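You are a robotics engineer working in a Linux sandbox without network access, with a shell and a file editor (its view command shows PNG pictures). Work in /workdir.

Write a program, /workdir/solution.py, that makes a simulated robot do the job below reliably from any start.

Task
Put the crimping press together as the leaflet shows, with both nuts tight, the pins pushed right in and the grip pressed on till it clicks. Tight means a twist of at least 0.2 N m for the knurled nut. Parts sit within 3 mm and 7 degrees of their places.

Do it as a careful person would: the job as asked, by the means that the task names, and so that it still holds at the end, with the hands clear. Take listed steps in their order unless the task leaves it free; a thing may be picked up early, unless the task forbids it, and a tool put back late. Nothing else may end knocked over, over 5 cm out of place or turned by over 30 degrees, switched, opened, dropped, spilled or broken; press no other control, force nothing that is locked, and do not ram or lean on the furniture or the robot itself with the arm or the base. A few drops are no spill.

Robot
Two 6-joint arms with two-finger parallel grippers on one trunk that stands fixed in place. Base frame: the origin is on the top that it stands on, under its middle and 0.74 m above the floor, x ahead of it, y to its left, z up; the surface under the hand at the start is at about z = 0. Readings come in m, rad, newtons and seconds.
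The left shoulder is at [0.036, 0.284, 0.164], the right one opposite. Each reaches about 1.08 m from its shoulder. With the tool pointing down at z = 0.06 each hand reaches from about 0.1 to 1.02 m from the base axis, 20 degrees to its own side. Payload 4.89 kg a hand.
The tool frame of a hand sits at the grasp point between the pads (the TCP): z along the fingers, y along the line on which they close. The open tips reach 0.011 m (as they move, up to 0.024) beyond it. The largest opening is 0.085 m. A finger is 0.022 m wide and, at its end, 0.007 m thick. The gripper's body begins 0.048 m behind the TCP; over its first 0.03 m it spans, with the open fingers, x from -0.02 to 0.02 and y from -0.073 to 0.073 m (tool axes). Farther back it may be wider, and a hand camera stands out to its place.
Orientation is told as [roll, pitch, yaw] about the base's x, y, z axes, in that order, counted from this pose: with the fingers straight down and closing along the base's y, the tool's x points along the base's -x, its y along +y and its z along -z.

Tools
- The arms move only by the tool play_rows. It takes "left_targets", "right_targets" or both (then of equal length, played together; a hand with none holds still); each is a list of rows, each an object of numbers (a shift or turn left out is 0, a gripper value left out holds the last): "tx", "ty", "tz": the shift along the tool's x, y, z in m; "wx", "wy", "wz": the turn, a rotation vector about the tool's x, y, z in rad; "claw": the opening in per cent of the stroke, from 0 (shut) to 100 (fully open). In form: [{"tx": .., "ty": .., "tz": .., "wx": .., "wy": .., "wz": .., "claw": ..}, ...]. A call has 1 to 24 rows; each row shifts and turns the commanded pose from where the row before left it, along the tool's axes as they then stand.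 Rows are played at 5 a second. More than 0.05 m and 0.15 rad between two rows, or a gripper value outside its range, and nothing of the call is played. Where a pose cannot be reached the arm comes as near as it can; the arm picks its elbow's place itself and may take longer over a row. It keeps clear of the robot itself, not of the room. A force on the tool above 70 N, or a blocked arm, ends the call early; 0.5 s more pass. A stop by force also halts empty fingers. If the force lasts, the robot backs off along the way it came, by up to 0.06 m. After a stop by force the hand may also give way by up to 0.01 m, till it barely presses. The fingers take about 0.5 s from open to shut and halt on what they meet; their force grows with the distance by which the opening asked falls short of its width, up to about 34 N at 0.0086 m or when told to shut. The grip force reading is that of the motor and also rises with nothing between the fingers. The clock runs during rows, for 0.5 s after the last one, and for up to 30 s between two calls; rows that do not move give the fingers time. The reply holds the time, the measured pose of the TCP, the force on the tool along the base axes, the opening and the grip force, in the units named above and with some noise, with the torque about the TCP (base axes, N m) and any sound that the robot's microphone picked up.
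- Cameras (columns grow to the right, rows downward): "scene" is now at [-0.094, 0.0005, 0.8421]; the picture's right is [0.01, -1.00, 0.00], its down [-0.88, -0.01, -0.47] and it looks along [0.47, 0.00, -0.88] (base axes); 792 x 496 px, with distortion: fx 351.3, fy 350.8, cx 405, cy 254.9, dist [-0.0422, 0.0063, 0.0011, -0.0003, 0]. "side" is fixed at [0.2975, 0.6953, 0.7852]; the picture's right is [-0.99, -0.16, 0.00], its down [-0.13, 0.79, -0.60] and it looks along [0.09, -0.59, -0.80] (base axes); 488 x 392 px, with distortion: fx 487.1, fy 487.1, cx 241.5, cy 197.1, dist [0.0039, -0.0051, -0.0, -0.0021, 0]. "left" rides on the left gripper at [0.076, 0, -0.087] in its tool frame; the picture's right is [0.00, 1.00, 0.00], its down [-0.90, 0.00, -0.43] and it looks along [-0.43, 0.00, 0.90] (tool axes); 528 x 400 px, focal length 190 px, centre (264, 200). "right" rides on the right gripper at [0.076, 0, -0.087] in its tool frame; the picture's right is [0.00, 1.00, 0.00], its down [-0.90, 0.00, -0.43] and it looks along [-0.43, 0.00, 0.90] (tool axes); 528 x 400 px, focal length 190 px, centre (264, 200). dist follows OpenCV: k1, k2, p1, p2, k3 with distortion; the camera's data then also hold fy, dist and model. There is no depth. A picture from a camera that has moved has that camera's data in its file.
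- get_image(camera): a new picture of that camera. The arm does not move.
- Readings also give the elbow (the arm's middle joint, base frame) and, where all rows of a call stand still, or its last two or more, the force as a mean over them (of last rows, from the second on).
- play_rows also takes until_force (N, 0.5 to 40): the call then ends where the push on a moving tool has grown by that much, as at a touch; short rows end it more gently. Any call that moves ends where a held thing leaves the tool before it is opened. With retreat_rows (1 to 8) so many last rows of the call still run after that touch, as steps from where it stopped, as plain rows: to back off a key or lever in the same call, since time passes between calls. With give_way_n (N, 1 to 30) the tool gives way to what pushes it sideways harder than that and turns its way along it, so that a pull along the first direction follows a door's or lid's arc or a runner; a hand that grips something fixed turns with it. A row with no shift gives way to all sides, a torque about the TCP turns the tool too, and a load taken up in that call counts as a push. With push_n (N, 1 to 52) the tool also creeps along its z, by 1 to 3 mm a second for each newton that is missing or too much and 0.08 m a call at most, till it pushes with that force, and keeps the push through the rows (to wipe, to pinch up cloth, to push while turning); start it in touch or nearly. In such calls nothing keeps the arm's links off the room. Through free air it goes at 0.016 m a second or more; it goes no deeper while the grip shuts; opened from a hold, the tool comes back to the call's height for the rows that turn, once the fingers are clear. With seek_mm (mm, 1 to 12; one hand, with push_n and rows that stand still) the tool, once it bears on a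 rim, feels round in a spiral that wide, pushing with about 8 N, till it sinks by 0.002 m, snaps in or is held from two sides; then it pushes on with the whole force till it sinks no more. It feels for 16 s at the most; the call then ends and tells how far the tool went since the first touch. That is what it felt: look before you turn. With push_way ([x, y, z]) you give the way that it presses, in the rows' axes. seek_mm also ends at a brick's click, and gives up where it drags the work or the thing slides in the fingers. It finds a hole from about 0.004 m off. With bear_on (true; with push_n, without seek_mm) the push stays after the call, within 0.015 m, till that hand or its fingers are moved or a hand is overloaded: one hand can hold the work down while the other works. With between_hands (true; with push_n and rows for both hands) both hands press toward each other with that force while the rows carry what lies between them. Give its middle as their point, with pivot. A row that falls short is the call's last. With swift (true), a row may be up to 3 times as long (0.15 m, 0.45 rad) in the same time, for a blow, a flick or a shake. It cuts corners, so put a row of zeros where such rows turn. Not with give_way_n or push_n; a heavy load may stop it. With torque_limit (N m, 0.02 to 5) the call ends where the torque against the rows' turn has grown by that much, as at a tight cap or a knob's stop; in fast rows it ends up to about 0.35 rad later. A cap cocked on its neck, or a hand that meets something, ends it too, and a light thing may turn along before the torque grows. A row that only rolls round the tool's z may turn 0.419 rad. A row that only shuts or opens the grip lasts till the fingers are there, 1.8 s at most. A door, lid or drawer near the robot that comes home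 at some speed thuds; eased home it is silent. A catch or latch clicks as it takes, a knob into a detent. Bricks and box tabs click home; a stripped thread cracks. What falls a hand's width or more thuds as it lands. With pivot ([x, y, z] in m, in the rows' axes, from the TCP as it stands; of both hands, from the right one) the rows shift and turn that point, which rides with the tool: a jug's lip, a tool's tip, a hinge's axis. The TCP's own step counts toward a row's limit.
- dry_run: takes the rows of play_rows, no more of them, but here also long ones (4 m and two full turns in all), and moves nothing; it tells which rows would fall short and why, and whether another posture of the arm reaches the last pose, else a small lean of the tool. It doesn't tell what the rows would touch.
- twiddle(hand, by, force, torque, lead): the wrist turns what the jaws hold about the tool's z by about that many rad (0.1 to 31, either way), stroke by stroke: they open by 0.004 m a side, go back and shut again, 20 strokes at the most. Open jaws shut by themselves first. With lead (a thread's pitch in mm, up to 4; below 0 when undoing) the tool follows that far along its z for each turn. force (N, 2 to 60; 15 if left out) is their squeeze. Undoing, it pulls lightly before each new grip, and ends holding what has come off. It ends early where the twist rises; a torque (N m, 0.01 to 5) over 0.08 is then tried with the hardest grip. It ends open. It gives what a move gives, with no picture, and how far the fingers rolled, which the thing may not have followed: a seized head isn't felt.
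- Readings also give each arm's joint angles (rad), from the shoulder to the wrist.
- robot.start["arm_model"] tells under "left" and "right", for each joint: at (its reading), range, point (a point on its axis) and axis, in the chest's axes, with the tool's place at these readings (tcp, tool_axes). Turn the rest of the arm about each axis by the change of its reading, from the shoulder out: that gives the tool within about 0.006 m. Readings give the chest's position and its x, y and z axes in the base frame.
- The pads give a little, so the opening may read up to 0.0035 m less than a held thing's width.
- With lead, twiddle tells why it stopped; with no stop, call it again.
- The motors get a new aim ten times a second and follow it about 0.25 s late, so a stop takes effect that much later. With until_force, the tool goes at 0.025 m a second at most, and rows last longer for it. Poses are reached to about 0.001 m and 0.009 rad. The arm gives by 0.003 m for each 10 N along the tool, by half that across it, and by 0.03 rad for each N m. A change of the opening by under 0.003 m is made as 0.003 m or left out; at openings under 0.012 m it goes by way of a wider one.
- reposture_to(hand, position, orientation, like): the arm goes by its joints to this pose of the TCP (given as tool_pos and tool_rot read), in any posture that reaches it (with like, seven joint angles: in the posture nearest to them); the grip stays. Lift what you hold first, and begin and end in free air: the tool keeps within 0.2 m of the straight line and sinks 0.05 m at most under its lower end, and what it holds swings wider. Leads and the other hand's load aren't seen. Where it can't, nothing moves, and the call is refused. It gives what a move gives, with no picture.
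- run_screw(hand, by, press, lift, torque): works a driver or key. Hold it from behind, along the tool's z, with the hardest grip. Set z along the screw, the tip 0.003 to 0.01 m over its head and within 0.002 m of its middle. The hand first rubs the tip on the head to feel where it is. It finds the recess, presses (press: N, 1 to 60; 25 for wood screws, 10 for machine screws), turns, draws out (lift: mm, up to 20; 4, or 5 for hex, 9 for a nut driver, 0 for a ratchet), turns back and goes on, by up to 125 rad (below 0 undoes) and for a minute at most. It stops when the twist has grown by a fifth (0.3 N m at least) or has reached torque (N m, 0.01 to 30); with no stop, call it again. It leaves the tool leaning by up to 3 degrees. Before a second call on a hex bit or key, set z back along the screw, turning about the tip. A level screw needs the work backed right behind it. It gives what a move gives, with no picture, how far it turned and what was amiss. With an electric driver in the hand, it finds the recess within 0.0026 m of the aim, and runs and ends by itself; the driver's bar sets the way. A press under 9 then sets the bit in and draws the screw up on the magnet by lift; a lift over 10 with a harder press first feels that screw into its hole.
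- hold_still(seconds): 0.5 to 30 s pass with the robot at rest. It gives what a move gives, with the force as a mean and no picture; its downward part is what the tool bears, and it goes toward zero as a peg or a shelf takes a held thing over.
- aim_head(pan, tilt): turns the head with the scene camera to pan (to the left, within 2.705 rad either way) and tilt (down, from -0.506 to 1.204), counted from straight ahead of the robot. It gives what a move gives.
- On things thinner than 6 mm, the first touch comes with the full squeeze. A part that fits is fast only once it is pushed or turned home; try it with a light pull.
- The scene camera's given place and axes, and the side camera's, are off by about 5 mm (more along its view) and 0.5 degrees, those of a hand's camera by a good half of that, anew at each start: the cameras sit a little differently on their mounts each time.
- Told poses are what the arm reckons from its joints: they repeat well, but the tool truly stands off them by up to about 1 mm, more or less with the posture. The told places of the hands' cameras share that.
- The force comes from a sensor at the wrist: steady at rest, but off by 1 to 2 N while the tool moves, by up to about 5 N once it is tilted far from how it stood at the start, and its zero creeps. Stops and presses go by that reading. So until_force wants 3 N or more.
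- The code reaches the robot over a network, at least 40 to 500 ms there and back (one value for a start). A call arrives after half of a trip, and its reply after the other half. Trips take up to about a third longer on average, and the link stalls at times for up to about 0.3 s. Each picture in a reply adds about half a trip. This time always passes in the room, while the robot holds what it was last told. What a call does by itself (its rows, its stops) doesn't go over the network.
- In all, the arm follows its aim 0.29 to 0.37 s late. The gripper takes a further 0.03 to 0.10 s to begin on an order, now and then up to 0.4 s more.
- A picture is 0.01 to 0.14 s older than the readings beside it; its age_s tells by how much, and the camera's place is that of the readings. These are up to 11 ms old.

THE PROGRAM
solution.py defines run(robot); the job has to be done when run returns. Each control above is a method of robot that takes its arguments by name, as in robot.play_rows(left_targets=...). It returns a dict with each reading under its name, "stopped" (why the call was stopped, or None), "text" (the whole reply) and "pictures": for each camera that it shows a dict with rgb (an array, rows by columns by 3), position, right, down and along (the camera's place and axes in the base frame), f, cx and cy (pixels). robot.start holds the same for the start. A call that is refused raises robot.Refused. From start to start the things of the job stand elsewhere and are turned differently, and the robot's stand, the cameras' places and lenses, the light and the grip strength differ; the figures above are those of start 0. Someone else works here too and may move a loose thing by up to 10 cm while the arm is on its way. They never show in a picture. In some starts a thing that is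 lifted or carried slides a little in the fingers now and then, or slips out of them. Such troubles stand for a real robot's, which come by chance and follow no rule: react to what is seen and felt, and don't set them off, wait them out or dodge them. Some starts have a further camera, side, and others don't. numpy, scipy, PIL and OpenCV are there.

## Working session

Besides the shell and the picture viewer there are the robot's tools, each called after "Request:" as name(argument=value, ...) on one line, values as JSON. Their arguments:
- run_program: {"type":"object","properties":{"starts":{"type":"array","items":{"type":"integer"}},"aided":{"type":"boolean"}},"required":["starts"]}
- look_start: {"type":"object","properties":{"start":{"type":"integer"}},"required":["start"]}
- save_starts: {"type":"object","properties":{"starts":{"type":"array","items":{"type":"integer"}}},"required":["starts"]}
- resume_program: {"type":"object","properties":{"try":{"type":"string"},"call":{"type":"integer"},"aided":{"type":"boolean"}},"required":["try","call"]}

Start 0 reads:
clock: 0.0
left_tool_pos: [0.5236, 0.2015, 0.3649]
left_tool_rot: [0.0, 0.0, 0.0]
left_wrist_force: [0.0, 0.0, 0.0]
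left_wrist_torque: [0.0, 0.0, 0.0]
left_opening: 0.0851
left_grasp_force: 0.0
left_joint angles: [0.176, 0.007, 0.0, 1.517, 1.524, 1.571, 0.176]
left_elbow: [0.062, 0.4129, 0.589]
right_tool_pos: [0.5343, -0.173, 0.2845]
right_tool_rot: [0.002, 0.0, 0.0]
right_wrist_force: [0.0, 0.0, 0.0]
right_wrist_torque: [0.0, 0.0, 0.0]
right_opening: 0.0851
right_grasp_force: 0.0
right_joint angles: [0.227, 0.072, 0.0, 1.656, 1.728, 1.569, 0.227]
right_elbow: [0.088, -0.406, 0.5879]
chest position: [-0.0, 0.0, 0.164]
chest axes: [[1.0, 0.0, 0.0], [0.0, 1.0, 0.0], [0.0, 0.0, 1.0]]
head pan, tilt: [0.009, 1.082]
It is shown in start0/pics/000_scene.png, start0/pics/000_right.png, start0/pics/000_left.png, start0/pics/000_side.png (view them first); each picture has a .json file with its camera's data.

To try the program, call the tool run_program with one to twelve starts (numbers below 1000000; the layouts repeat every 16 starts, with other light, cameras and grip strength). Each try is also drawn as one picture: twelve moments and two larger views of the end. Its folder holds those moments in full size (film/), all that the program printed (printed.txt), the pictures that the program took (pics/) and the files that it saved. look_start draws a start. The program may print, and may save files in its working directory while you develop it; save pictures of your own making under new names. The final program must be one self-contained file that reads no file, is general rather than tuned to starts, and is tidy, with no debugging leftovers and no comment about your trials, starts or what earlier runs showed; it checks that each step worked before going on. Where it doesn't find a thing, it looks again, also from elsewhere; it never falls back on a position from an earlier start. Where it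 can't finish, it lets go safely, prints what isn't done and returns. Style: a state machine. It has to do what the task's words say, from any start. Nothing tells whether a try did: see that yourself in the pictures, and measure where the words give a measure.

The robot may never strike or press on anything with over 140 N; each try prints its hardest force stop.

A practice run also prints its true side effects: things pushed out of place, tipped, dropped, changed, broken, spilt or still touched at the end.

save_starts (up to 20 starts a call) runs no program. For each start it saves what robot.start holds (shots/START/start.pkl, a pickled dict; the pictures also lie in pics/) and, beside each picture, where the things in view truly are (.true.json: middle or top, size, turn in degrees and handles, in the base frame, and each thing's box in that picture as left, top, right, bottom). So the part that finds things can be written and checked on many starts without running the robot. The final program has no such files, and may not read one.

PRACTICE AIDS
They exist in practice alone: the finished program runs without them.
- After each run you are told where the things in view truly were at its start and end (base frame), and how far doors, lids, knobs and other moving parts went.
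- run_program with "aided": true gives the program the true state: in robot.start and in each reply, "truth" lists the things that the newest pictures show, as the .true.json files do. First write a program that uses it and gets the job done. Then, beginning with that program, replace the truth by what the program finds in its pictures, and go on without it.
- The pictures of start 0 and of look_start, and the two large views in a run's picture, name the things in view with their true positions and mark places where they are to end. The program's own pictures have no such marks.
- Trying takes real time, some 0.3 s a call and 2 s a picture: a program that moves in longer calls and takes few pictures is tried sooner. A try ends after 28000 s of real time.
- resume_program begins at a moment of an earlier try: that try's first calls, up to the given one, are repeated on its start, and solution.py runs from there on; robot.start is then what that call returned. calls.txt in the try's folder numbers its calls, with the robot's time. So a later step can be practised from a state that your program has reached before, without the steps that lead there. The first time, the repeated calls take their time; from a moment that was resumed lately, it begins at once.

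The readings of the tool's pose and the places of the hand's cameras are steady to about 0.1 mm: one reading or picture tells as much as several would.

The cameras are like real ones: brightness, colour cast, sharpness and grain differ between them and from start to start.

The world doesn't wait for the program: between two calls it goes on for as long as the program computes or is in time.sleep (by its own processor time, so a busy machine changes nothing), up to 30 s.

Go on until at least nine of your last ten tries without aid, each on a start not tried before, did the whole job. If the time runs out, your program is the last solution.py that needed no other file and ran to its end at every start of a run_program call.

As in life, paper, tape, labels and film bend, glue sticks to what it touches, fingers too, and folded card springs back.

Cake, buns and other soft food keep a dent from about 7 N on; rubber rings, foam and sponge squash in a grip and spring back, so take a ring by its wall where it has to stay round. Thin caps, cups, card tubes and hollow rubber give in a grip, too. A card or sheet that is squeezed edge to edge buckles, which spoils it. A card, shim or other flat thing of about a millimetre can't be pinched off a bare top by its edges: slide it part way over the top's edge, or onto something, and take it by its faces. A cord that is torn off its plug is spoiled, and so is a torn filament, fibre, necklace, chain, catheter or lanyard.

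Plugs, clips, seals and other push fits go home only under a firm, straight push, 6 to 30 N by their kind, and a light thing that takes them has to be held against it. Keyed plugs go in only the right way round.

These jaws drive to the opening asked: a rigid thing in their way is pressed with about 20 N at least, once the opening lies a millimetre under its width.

```bash
cd /workdir; ls -laR . | head -50; for f in start0/pics/*.json; do echo $f; cat $f; echo; done; nproc; free -g; python3 -V; pip list 2>/dev/null
```

```text
.:
total 16
drwxr-xr-x  4 agent agent 4096 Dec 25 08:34 .
drwxr-xr-x 22 root  root  4096 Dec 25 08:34 ..
drwxr-xr-x  2 agent agent 4096 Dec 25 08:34 pics
drwxr-xr-x  3 agent agent 4096 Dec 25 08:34 start0

./pics:
total 8
drwxr-xr-x 2 agent agent 4096 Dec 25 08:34 .
drwxr-xr-x 4 agent agent 4096 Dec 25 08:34 ..

./start0:
total 12
drwxr-xr-x 3 agent agent 4096 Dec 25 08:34 .
drwxr-xr-x 4 agent agent 4096 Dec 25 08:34 ..
drwxr-xr-x 2 agent agent 4096 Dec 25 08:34 pics

./start0/pics:
total 1360
drwxr-xr-x 2 agent agent   4096 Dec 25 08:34 .
drwxr-xr-x 3 agent agent   4096 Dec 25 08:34 ..
-rw-r--r-- 1 agent agent    194 Jan  1  1970 000_left.json
-rw-r--r-- 1 agent agent 265345 Jan  1  1970 000_left.png
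-rw-r--r-- 1 agent agent    196 Jan  1  1970 000_right.json
-rw-r--r-- 1 agent agent 318590 Jan  1  1970 000_right.png
-rw-r--r-- 1 agent agent    273 Jan  1  1970 000_scene.json
-rw-r--r-- 1 agent agent 454520 Jan  1  1970 000_scene.png
-rw-r--r-- 1 agent agent    274 Jan  1  1970 000_side.json
-rw-r--r-- 1 agent agent 323976 Jan  1  1970 000_side.png
start0/pics/000_left.json
{"position": [0.448, 0.2001, 0.4514], "right": [0.0001, 1.0, 0.0007], "down": [0.9032, -0.0004, 0.4291], "along": [0.4291, 0.0006, -0.9032], "f": 190.0, "cx": 264.0, "cy": 200.0, "age_s": 0.036}
start0/pics/000_right.json
{"position": [0.4571, -0.1738, 0.3718], "right": [0.0004, 1.0, 0.0024], "down": [0.9031, -0.0014, 0.4295], "along": [0.4295, 0.0021, -0.9031], "f": 190.0, "cx": 264.0, "cy": 200.0, "age_s": 0.048}
start0/pics/000_scene.json
{"position": [-0.094, 0.0005, 0.8421], "right": [0.008, -1.0, 0.0], "down": [-0.8828, -0.0071, -0.4697], "along": [0.4697, 0.0038, -0.8828], "f": 351.3, "cx": 405.0, "cy": 254.9, "fy": 350.8, "dist": [-0.0422, 0.0063, 0.0011, -0.0003, 0], "model": "radial", "age_s": 0.027}
start0/pics/000_side.json
{"position": [0.2975, 0.6953, 0.7852], "right": [-0.9874, -0.1583, 0.0], "down": [-0.1271, 0.7929, -0.596], "along": [0.0943, -0.5884, -0.803], "f": 487.1, "cx": 241.5, "cy": 197.1, "fy": 487.1, "dist": [0.0039, -0.0051, -0.0, -0.0021, 0], "model": "radial", "age_s": 0.033}
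2
               total        used        free      shared  buff/cache   available
Mem:               3           0           3           0           0           3
Swap:              0           0           0
Python 3.13.15
```

View /workdir/start0/pics/000_scene.png

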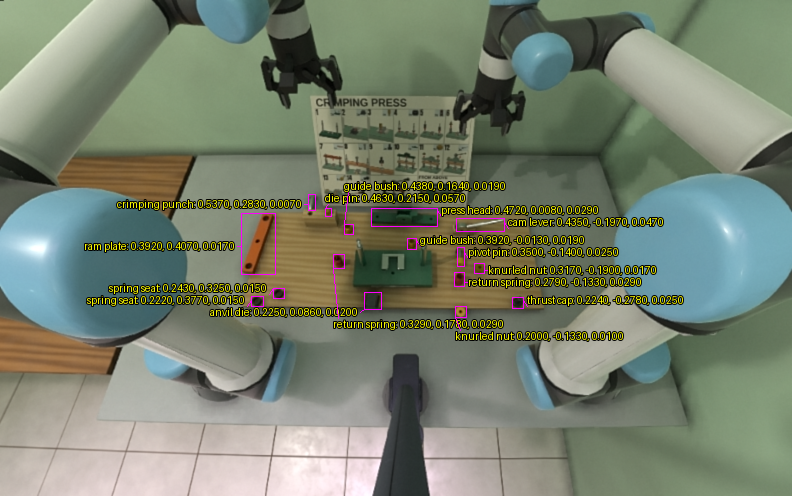

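View /workdir/start0/pics/000_right.png

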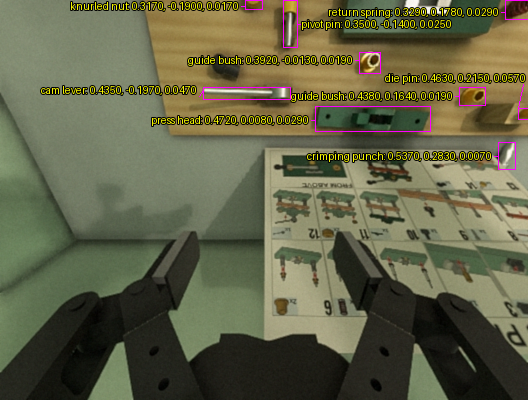

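View /workdir/start0/pics/000_left.png

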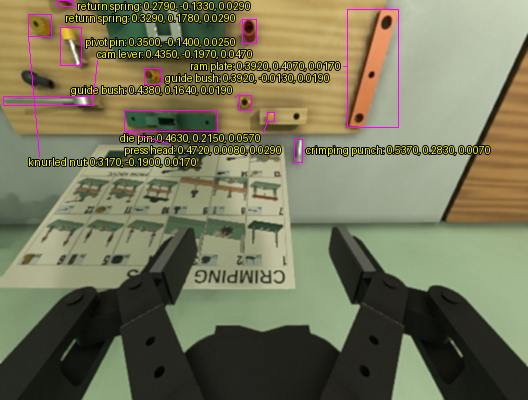

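View /workdir/start0/pics/000_side.png

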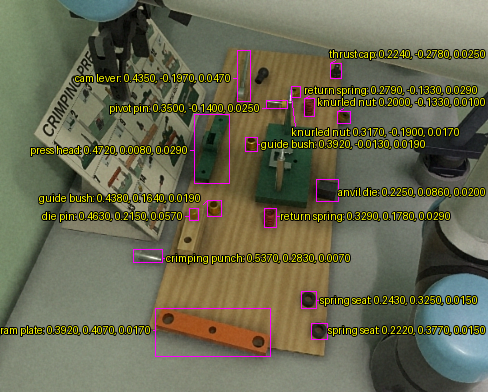

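Request:
save_starts(starts=[0,1,2,3,4,5,6,7,8,9,10,11,12,13,14,15])

```text
shots/0: start.pkl, pics/000_scene.true.json, pics/000_right.true.json, pics/000_left.true.json, pics/000_side.true.json
shots/1: start.pkl, pics/000_scene.true.json, pics/000_right.true.json, pics/000_left.true.json, pics/000_side.true.json
shots/2: start.pkl, pics/000_scene.true.json, pics/000_right.true.json, pics/000_left.true.json, pics/000_side.true.json
shots/3: start.pkl, pics/000_scene.true.json, pics/000_right.true.json, pics/000_left.true.json, pics/000_side.true.json
shots/4: start.pkl, pics/000_scene.true.json, pics/000_right.true.json, pics/000_left.true.json, pics/000_side.true.json
shots/5: start.pkl, pics/000_scene.true.json, pics/000_right.true.json, pics/000_left.true.json, pics/000_side.true.json
shots/6: start.pkl, pics/000_scene.true.json, pics/000_right.true.json, pics/000_left.true.json, pics/000_side.true.json
shots/7: start.pkl, pics/000_scene.true.json, pics/000_right.true.json, pics/000_left.true.json, pics/000_side.true.json
shots/8: start.pkl, pics/000_scene.true.json, pics/000_right.true.json, pics/000_left.true.json, pics/000_side.true.json
shots/9: start.pkl, pics/000_scene.true.json, pics/000_right.true.json, pics/000_left.true.json, pics/000_side.true.json
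shots/10: start.pkl, pics/000_scene.true.json, pics/000_right.true.json, pics/000_left.true.json, pics/000_side.true.json
shots/11: start.pkl, pics/000_scene.true.json, pics/000_right.true.json, pics/000_left.true.json, pics/000_side.true.json
shots/12: start.pkl, pics/000_scene.true.json, pics/000_right.true.json, pics/000_left.true.json, pics/000_side.true.json
shots/13: start.pkl, pics/000_scene.true.json, pics/000_right.true.json, pics/000_left.true.json, pics/000_side.true.json
shots/14: start.pkl, pics/000_scene.true.json, pics/000_right.true.json, pics/000_left.true.json, pics/000_side.true.json
shots/15: start.pkl, pics/000_scene.true.json, pics/000_right.true.json, pics/000_left.true.json, pics/000_side.true.json
```

```bash
cd /workdir; ls shots/0 shots/0/pics shots/1/pics; cat shots/0/pics/000_scene.true.json; echo; python3 -c "
import pickle
d=pickle.load(open('shots/0/start.pkl','rb'))
for k,v in d.items():
    if k!='pictures': print(k, ':', v)
for c,p in d['pictures'].items():
    print(c, {k:(v if k!='rgb' else v.shape) for k,v in p.items()})
"; python3 -c "import numpy, scipy, cv2, PIL; print(numpy.__version__, scipy.__version__, cv2.__version__, PIL.__version__)"; python3 -c "import matplotlib" ; python3 -c "import torch"; python3 -c "import sklearn"; which gcc g++ cc
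```

```text
shots/0:
pics
start.pkl

shots/0/pics:
000_left.json
000_left.png
000_left.true.json
000_right.json
000_right.png
000_right.true.json
000_scene.json
000_scene.png
000_scene.true.json
000_side.json
000_side.png
000_side.true.json

shots/1/pics:
000_left.json
000_left.png
000_left.true.json
000_right.json
000_right.png
000_right.true.json
000_scene.json
000_scene.png
000_scene.true.json
000_side.json
000_side.png
000_side.true.json
{"time_s": 0.0, "things": [{"name": "anvil die", "centre": [0.225, 0.086, 0.02], "size": [0.036, 0.036, 0.022], "yaw": 84.0, "tilt": 0, "foot_top_z": [0.009, 0.031], "box": [364, 292, 381, 309]}, {"name": "die pin", "centre": [0.463, 0.215, 0.057], "size": [0.014, 0.014, 0.032], "yaw": -90.0, "tilt": 0, "foot_top_z": [0.041, 0.073], "box": [325, 208, 331, 216]}, {"name": "spring seat", "centre": [0.222, 0.377, 0.015], "size": [0.024, 0.024, 0.012], "yaw": -91.0, "tilt": 0, "foot_top_z": [0.009, 0.021], "box": [251, 296, 263, 306]}, {"name": "return spring", "centre": [0.279, -0.133, 0.029], "size": [0.022, 0.021, 0.04], "yaw": -119.0, "tilt": 0, "foot_top_z": [0.009, 0.049], "box": [454, 272, 464, 286]}, {"name": "guide bush", "centre": [0.392, -0.013, 0.019], "size": [0.026, 0.026, 0.02], "yaw": 88.0, "tilt": 0, "foot_top_z": [0.009, 0.029], "box": [407, 238, 416, 249]}, {"name": "spring seat", "centre": [0.243, 0.325, 0.015], "size": [0.024, 0.024, 0.012], "yaw": -141.0, "tilt": 0, "foot_top_z": [0.009, 0.021], "box": [273, 288, 284, 298]}, {"name": "return spring", "centre": [0.329, 0.178, 0.029], "size": [0.022, 0.021, 0.04], "yaw": -148.0, "tilt": 0, "foot_top_z": [0.009, 0.049], "box": [333, 254, 344, 268]}, {"name": "guide bush", "centre": [0.438, 0.164, 0.019], "size": [0.026, 0.026, 0.02], "yaw": -158.0, "tilt": 0, "foot_top_z":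 [0.009, 0.029], "box": [344, 224, 353, 234]}, {"name": "ram plate", "centre": [0.392, 0.407, 0.017], "size": [0.184, 0.03, 0.016], "yaw": -6.0, "tilt": 0, "foot_top_z": [0.009, 0.025], "box": [241, 213, 275, 274]}, {"name": "crimping punch", "centre": [0.537, 0.283, 0.007], "size": [0.018, 0.018, 0.05], "yaw": -117.0, "tilt": 85, "foot_top_z": [-0.005, 0.02], "box": [308, 194, 315, 210]}, {"name": "thrust cap", "centre": [0.224, -0.278, 0.025], "size": [0.026, 0.026, 0.031], "yaw": -80.0, "tilt": 0, "foot_top_z": [0.009, 0.04], "box": [512, 297, 523, 308]}, {"name": "press head", "centre": [0.472, 0.008, 0.029], "size": [0.184, 0.031, 0.04], "yaw": -93.0, "tilt": 0, "foot_top_z": [0.009, 0.049], "box": [371, 208, 437, 226]}, {"name": "cam lever", "centre": [0.435, -0.197, 0.047], "size": [0.032, 0.014, 0.131], "yaw": -90.0, "tilt": 70, "foot_top_z": [0.01, 0.084], "box": [456, 218, 504, 231]}, {"name": "pivot pin", "centre": [0.35, -0.14, 0.025], "size": [0.018, 0.018, 0.052], "yaw": -90.0, "tilt": 91, "foot_top_z": [0.015, 0.034], "box": [457, 247, 464, 266]}, {"name": "knurled nut", "centre": [0.2, -0.133, 0.01], "size": [0.026, 0.026, 0.015], "yaw": -70.0, "tilt": 18, "foot_top_z": [-0.003, 0.022], "box": [455, 306, 466, 317]}, {"name": "knurled nut", "centre": [0.317, -0.19, 0.017], "size": [0.026, 0.026, 0.015], "yaw": -26.0, "tilt": 0, "foot_top_z": [0.009, 0.024], "box": [474, 263, 484, 273]}]}
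stopped : None
text : clock: 0.0
left_tool_pos: [0.5236, 0.2015, 0.3649]
left_tool_rot: [0.0, 0.0, 0.0]
left_wrist_force: [0.0, 0.0, 0.0]
left_wrist_torque: [0.0, 0.0, 0.0]
left_opening: 0.0851
left_grasp_force: 0.0
left_joint angles: [0.176, 0.007, 0.0, 1.517, 1.524, 1.571, 0.176]
left_elbow: [0.062, 0.4129, 0.589]
right_tool_pos: [0.5343, -0.173, 0.2845]
right_tool_rot: [0.002, 0.0, 0.0]
right_wrist_force: [0.0, 0.0, 0.0]
right_wrist_torque: [0.0, 0.0, 0.0]
right_opening: 0.0851
right_grasp_force: 0.0
right_joint angles: [0.227, 0.072, 0.0, 1.656, 1.728, 1.569, 0.227]
right_elbow: [0.088, -0.406, 0.5879]
chest position: [-0.0, 0.0, 0.164]
chest axes: [[1.0, 0.0, 0.0], [0.0, 1.0, 0.0], [0.0, 0.0, 1.0]]
head pan, tilt: [0.009, 1.082]
clock : 0.0
left_tool_pos : [0.5236, 0.2015, 0.3649]
left_tool_rot : [0.0, 0.0, 0.0]
left_wrist_force : [0.0, 0.0, 0.0]
left_wrist_torque : [0.0, 0.0, 0.0]
left_opening : 0.0851
left_grasp_force : 0.0
left_joint angles : [0.176, 0.007, 0.0, 1.517, 1.524, 1.571, 0.176]
left_elbow : [0.062, 0.4129, 0.589]
right_tool_pos : [0.5343, -0.173, 0.2845]
right_tool_rot : [0.002, 0.0, 0.0]
right_wrist_force : [0.0, 0.0, 0.0]
right_wrist_torque : [0.0, 0.0, 0.0]
right_opening : 0.0851
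right_grasp_force : 0.0
right_joint angles : [0.227, 0.072, 0.0, 1.656, 1.728, 1.569, 0.227]
right_elbow : [0.088, -0.406, 0.5879]
chest position : [-0.0, 0.0, 0.164]
chest axes : [[1.0, 0.0, 0.0], [0.0, 1.0, 0.0], [0.0, 0.0, 1.0]]
head pan, tilt : [0.009, 1.082]
arm_model : {'left': {'at': [0.17628, 0.0075, 0.0, 1.51756, 1.52455, 1.57045, 0.17593], 'range': [[-2.96706, 2.96706], [-1.65806, 1.95477], [0.0, 0.0], [0.03491, 2.86234], [-1.15192, 4.76475], [-2.96706, 2.96706], [-3.05433, 3.05433]], 'point': [[0.06, 0.42, 0.0], [0.0358, 0.2841, 0.0], [0.0358, 0.2841, 0.0], [0.0619, 0.4126, 0.425], [0.4474, 0.3439, 0.443], [0.4251, 0.2189, 0.443], [0.5235, 0.2013, 0.343]], 'axis': [[0.0, 0.0, -1.0], [0.1753, 0.9845, 0.0], [0.0, 0.0, 0.0], [0.1753, 0.9845, 0.0], [-0.1753, -0.9845, 0.0], [0.9845, -0.1753, -0.0005], [0.0005, 0.0003, 1.0]], 'slides': [False, False, False, False, False, False, False], 'tcp': [0.5235, 0.2013, 0.2009], 'tool_axes': [[-1.0, 0.0003, 0.0005], [0.0003, 1.0, -0.0003], [-0.0005, -0.0003, -1.0]]}, 'right': {'at': [0.22602, 0.07121, 0.0, 1.65702, 1.7284, 1.56923, 0.22654], 'range': [[-2.96706, 2.96706], [-1.65806, 1.95477], [0.0, 0.0], [0.03491, 2.86234], [-1.15192, 4.76475], [-2.96706, 2.96706], [-3.05433, 3.05433]], 'point': [[0.06, -0.42, 0.0], [0.0291, -0.2855, 0.0], [0.0291, -0.2855, 0.0], [0.0879, -0.4064, 0.424], [0.4652, -0.3196, 0.3625], [0.4367, -0.1959, 0.3625], [0.5342, -0.1733, 0.2625]], 'axis': [[0.0, 0.0, 1.0], [-0.2241, 0.9746, 0.0], [0.0, 0.0, 0.0], [-0.2241, 0.9746, 0.0], [0.2241, -0.9746, 0.0], [-0.9746, -0.2241, -0.0001], [-0.0002, 0.0015, -1.0]], 'slides': [False, False, False, False, False, False, False], 'tcp': [0.5342, -0.1731, 0.1205], 'tool_axes': [[-1.0, 0.0005, 0.0002], [0.0005, 1.0, 0.0015], [-0.0002, 0.0015, -1.0]]}}
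scene {'position': array([-9.400e-02,  5.000e-04,  8.421e-01]), 'right': array([ 0.008, -1.   ,  0.   ]), 'down': array([-0.8828, -0.0071, -0.4697]), 'along': array([ 0.4697,  0.0038, -0.8828]), 'f': 351.3, 'cx': 405.0, 'cy': 254.9, 'fy': 350.8, 'dist': array([-0.0422,  0.0063,  0.0011, -0.0003,  0.    ]), 'model': 'radial', 'age_s': 0.027, 'rgb': (496, 792, 3)}
right {'position': array([ 0.4571, -0.1738,  0.3718]), 'right': array([4.0e-04, 1.0e+00, 2.4e-03]), 'down': array([ 0.9031, -0.0014,  0.4295]), 'along': array([ 0.4295,  0.0021, -0.9031]), 'f': 190.0, 'cx': 264.0, 'cy': 200.0, 'age_s': 0.048, 'rgb': (400, 528, 3)}
left {'position': array([0.448 , 0.2001, 0.4514]), 'right': array([1.e-04, 1.e+00, 7.e-04]), 'down': array([ 9.032e-01, -4.000e-04,  4.291e-01]), 'along': array([ 4.291e-01,  6.000e-04, -9.032e-01]), 'f': 190.0, 'cx': 264.0, 'cy': 200.0, 'age_s': 0.036, 'rgb': (400, 528, 3)}
side {'position': array([0.2975, 0.6953, 0.7852]), 'right': array([-0.9874, -0.1583,  0.    ]), 'down': array([-0.1271,  0.7929, -0.596 ]), 'along': array([ 0.0943, -0.5884, -0.803 ]), 'f': 487.1, 'cx': 241.5, 'cy': 197.1, 'fy': 487.1, 'dist': array([ 0.0039, -0.0051, -0.    , -0.0021,  0.    ]), 'model': 'radial', 'age_s': 0.033, 'rgb': (392, 488, 3)}
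2.3.5 1.16.1 4.12.0 12.3.0Traceback (most recent call last):
  File "<string>", line 1, in <module>
    import matplotlib
ModuleNotFoundError: No module named 'matplotlib'
Traceback (most recent call last):
  File "<string>", line 1, in <module>
    import torch
ModuleNotFoundError: No module named 'torch'
Traceback (most recent call last):
  File "<string>", line 1, in <module>
    import sklearn
ModuleNotFoundError: No module named 'sklearn'
which: no gcc in (/usr/local/sbin:/usr/local/bin:/usr/sbin:/usr/bin:/sbin:/bin)
which: no g++ in (/usr/local/sbin:/usr/local/bin:/usr/sbin:/usr/bin:/sbin:/bin)
which: no cc in (/usr/local/sbin:/usr/local/bin:/usr/sbin:/usr/bin:/sbin:/bin)
```

```bash
cd /workdir; mkdir -p tmp; cat > tmp/mont.py <<'EOF'
import pickle, cv2, numpy as np, json
ims=[]
for s in range(16):
    d=pickle.load(open(f'shots/{s}/start.pkl','rb'))
    p=d['pictures']['scene']
    print(s, p['rgb'].shape, p['position'], round(p['f']), d['left_tool_pos'], d['right_tool_pos'], d['head pan, tilt'], list(d['pictures']), d['pictures']['left']['f'],d['pictures']['left']['rgb'].shape, d['chest position'])
    im=p['rgb'][60:360,200:600][:,:,::-1]
    ims.append(cv2.resize(im,(800,600),interpolation=cv2.INTER_CUBIC))
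for k in range(4):
    a=ims[4*k:4*k+4]
    cv2.imwrite(f'tmp/m{k}.png',np.vstack([np.hstack(a[:2]),np.hstack(a[2:])]))
EOF
python3 tmp/mont.py
```

```text
0 (496, 792, 3) [-9.400e-02  5.000e-04  8.421e-01] 351 [0.5236, 0.2015, 0.3649] [0.5343, -0.173, 0.2845] [0.009, 1.082] ['scene', 'right', 'left', 'side'] 190.0 (400, 528, 3) [-0.0, 0.0, 0.164]
1 (496, 792, 3) [-0.0971 -0.0086  0.8399] 335 [0.4791, 0.2923, 0.3311] [0.5272, -0.1921, 0.2808] [-0.136, 1.117] ['scene', 'right', 'left', 'side'] 190.0 (400, 528, 3) [-0.0001, 0.0002, 0.1642]
2 (496, 792, 3) [-9.490e-02 -5.000e-04  8.408e-01] 326 [0.5325, 0.1775, 0.2789] [0.5177, -0.2153, 0.2622] [-0.009, 1.096] ['scene', 'right', 'left', 'side'] 190.0 (400, 528, 3) [-0.0, 0.0, 0.1641]
3 (496, 792, 3) [-0.0939 -0.002   0.8424] 373 [0.5198, 0.2102, 0.3041] [0.6345, -0.3271, 0.3401] [-0.031, 1.079] ['scene', 'right', 'left', 'side'] 190.0 (400, 528, 3) [-0.0, 0.0003, 0.1641]
4 (496, 792, 3) [-0.0937 -0.0076  0.8428] 430 [0.5154, 0.2218, 0.297] [0.5467, -0.1262, 0.2585] [-0.115, 1.072] ['scene', 'right', 'left', 'side'] 190.0 (400, 528, 3) [-0.0, -0.0001, 0.164]
5 (496, 792, 3) [-0.0981  0.02    0.8412] 366 [0.452, 0.3324, 0.3644] [0.5548, -0.0811, 0.2997] [0.312, 1.096] ['scene', 'right', 'left', 'side'] 190.0 (400, 528, 3) [-0.0, 0.0001, 0.164]
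6 (496, 792, 3) [-0.0963 -0.0084  0.8405] 374 [0.5179, 0.2153, 0.3473] [0.5079, -0.2392, 0.2903] [-0.131, 1.107] ['scene', 'right', 'left', 'side'] 190.0 (400, 528, 3) [-0.0, -0.0001, 0.1642]
7 (496, 792, 3) [-0.0966 -0.0125  0.8409] 432 [0.498, 0.259, 0.2924] [0.5306, -0.2867, 0.3316] [-0.195, 1.101] ['scene', 'right', 'left', 'side'] 190.0 (400, 528, 3) [0.0001, -0.0, 0.164]
8 (496, 792, 3) [-0.0924 -0.0223  0.8473] 377 [0.5411, 0.1488, 0.3234] [0.6215, -0.3157, 0.2749] [-0.319, 1.007] ['scene', 'right', 'left', 'side'] 190.0 (400, 528, 3) [-0.0001, 0.0, 0.1639]
9 (496, 792, 3) [-0.0958  0.0053  0.8406] 441 [0.5191, 0.3354, 0.3496] [0.538, -0.1592, 0.3299] [0.082, 1.105] ['scene', 'right', 'left', 'side'] 190.0 (400, 528, 3) [0.0002, -0.0, 0.1639]
10 (496, 792, 3) [-9.390e-02  4.000e-04  8.422e-01] 381 [0.5485, 0.1177, 0.338] [0.5761, -0.4261, 0.2992] [0.005, 1.08] ['scene', 'right', 'left', 'side'] 190.0 (400, 528, 3) [0.0, 0.0002, 0.164]
11 (496, 792, 3) [-0.0919 -0.001   0.8441] 326 [0.5253, 0.1955, 0.3324] [0.6867, -0.365, 0.2754] [-0.014, 1.052] ['scene', 'right', 'left', 'side'] 190.0 (400, 528, 3) [-0.0, 0.0001, 0.1638]
12 (496, 792, 3) [-0.0952 -0.0017  0.841 ] 379 [0.5284, 0.1882, 0.3258] [0.6456, -0.3986, 0.2856] [-0.026, 1.1] ['scene', 'right', 'left', 'side'] 190.0 (400, 528, 3) [0.0001, 0.0001, 0.1641]
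13 (496, 792, 3) [-0.0937  0.002   0.8426] 354 [0.6365, 0.3529, 0.3298] [0.5615, -0.2141, 0.3569] [0.031, 1.075] ['scene', 'right', 'left', 'side'] 190.0 (400, 528, 3) [-0.0002, 0.0001, 0.1641]
14 (496, 792, 3) [-0.0986  0.0122  0.8391] 396 [0.5209, 0.4346, 0.2786] [0.5458, -0.1272, 0.3065] [0.197, 1.129] ['scene', 'right', 'left', 'side'] 190.0 (400, 528, 3) [-0.0, 0.0, 0.1639]
15 (496, 792, 3) [-0.0956  0.0044  0.8409] 393 [0.5447, 0.3472, 0.3207] [0.5449, -0.1335, 0.3665] [0.068, 1.101] ['scene', 'right', 'left', 'side'] 190.0 (400, 528, 3) [-0.0001, 0.0, 0.1641]
```

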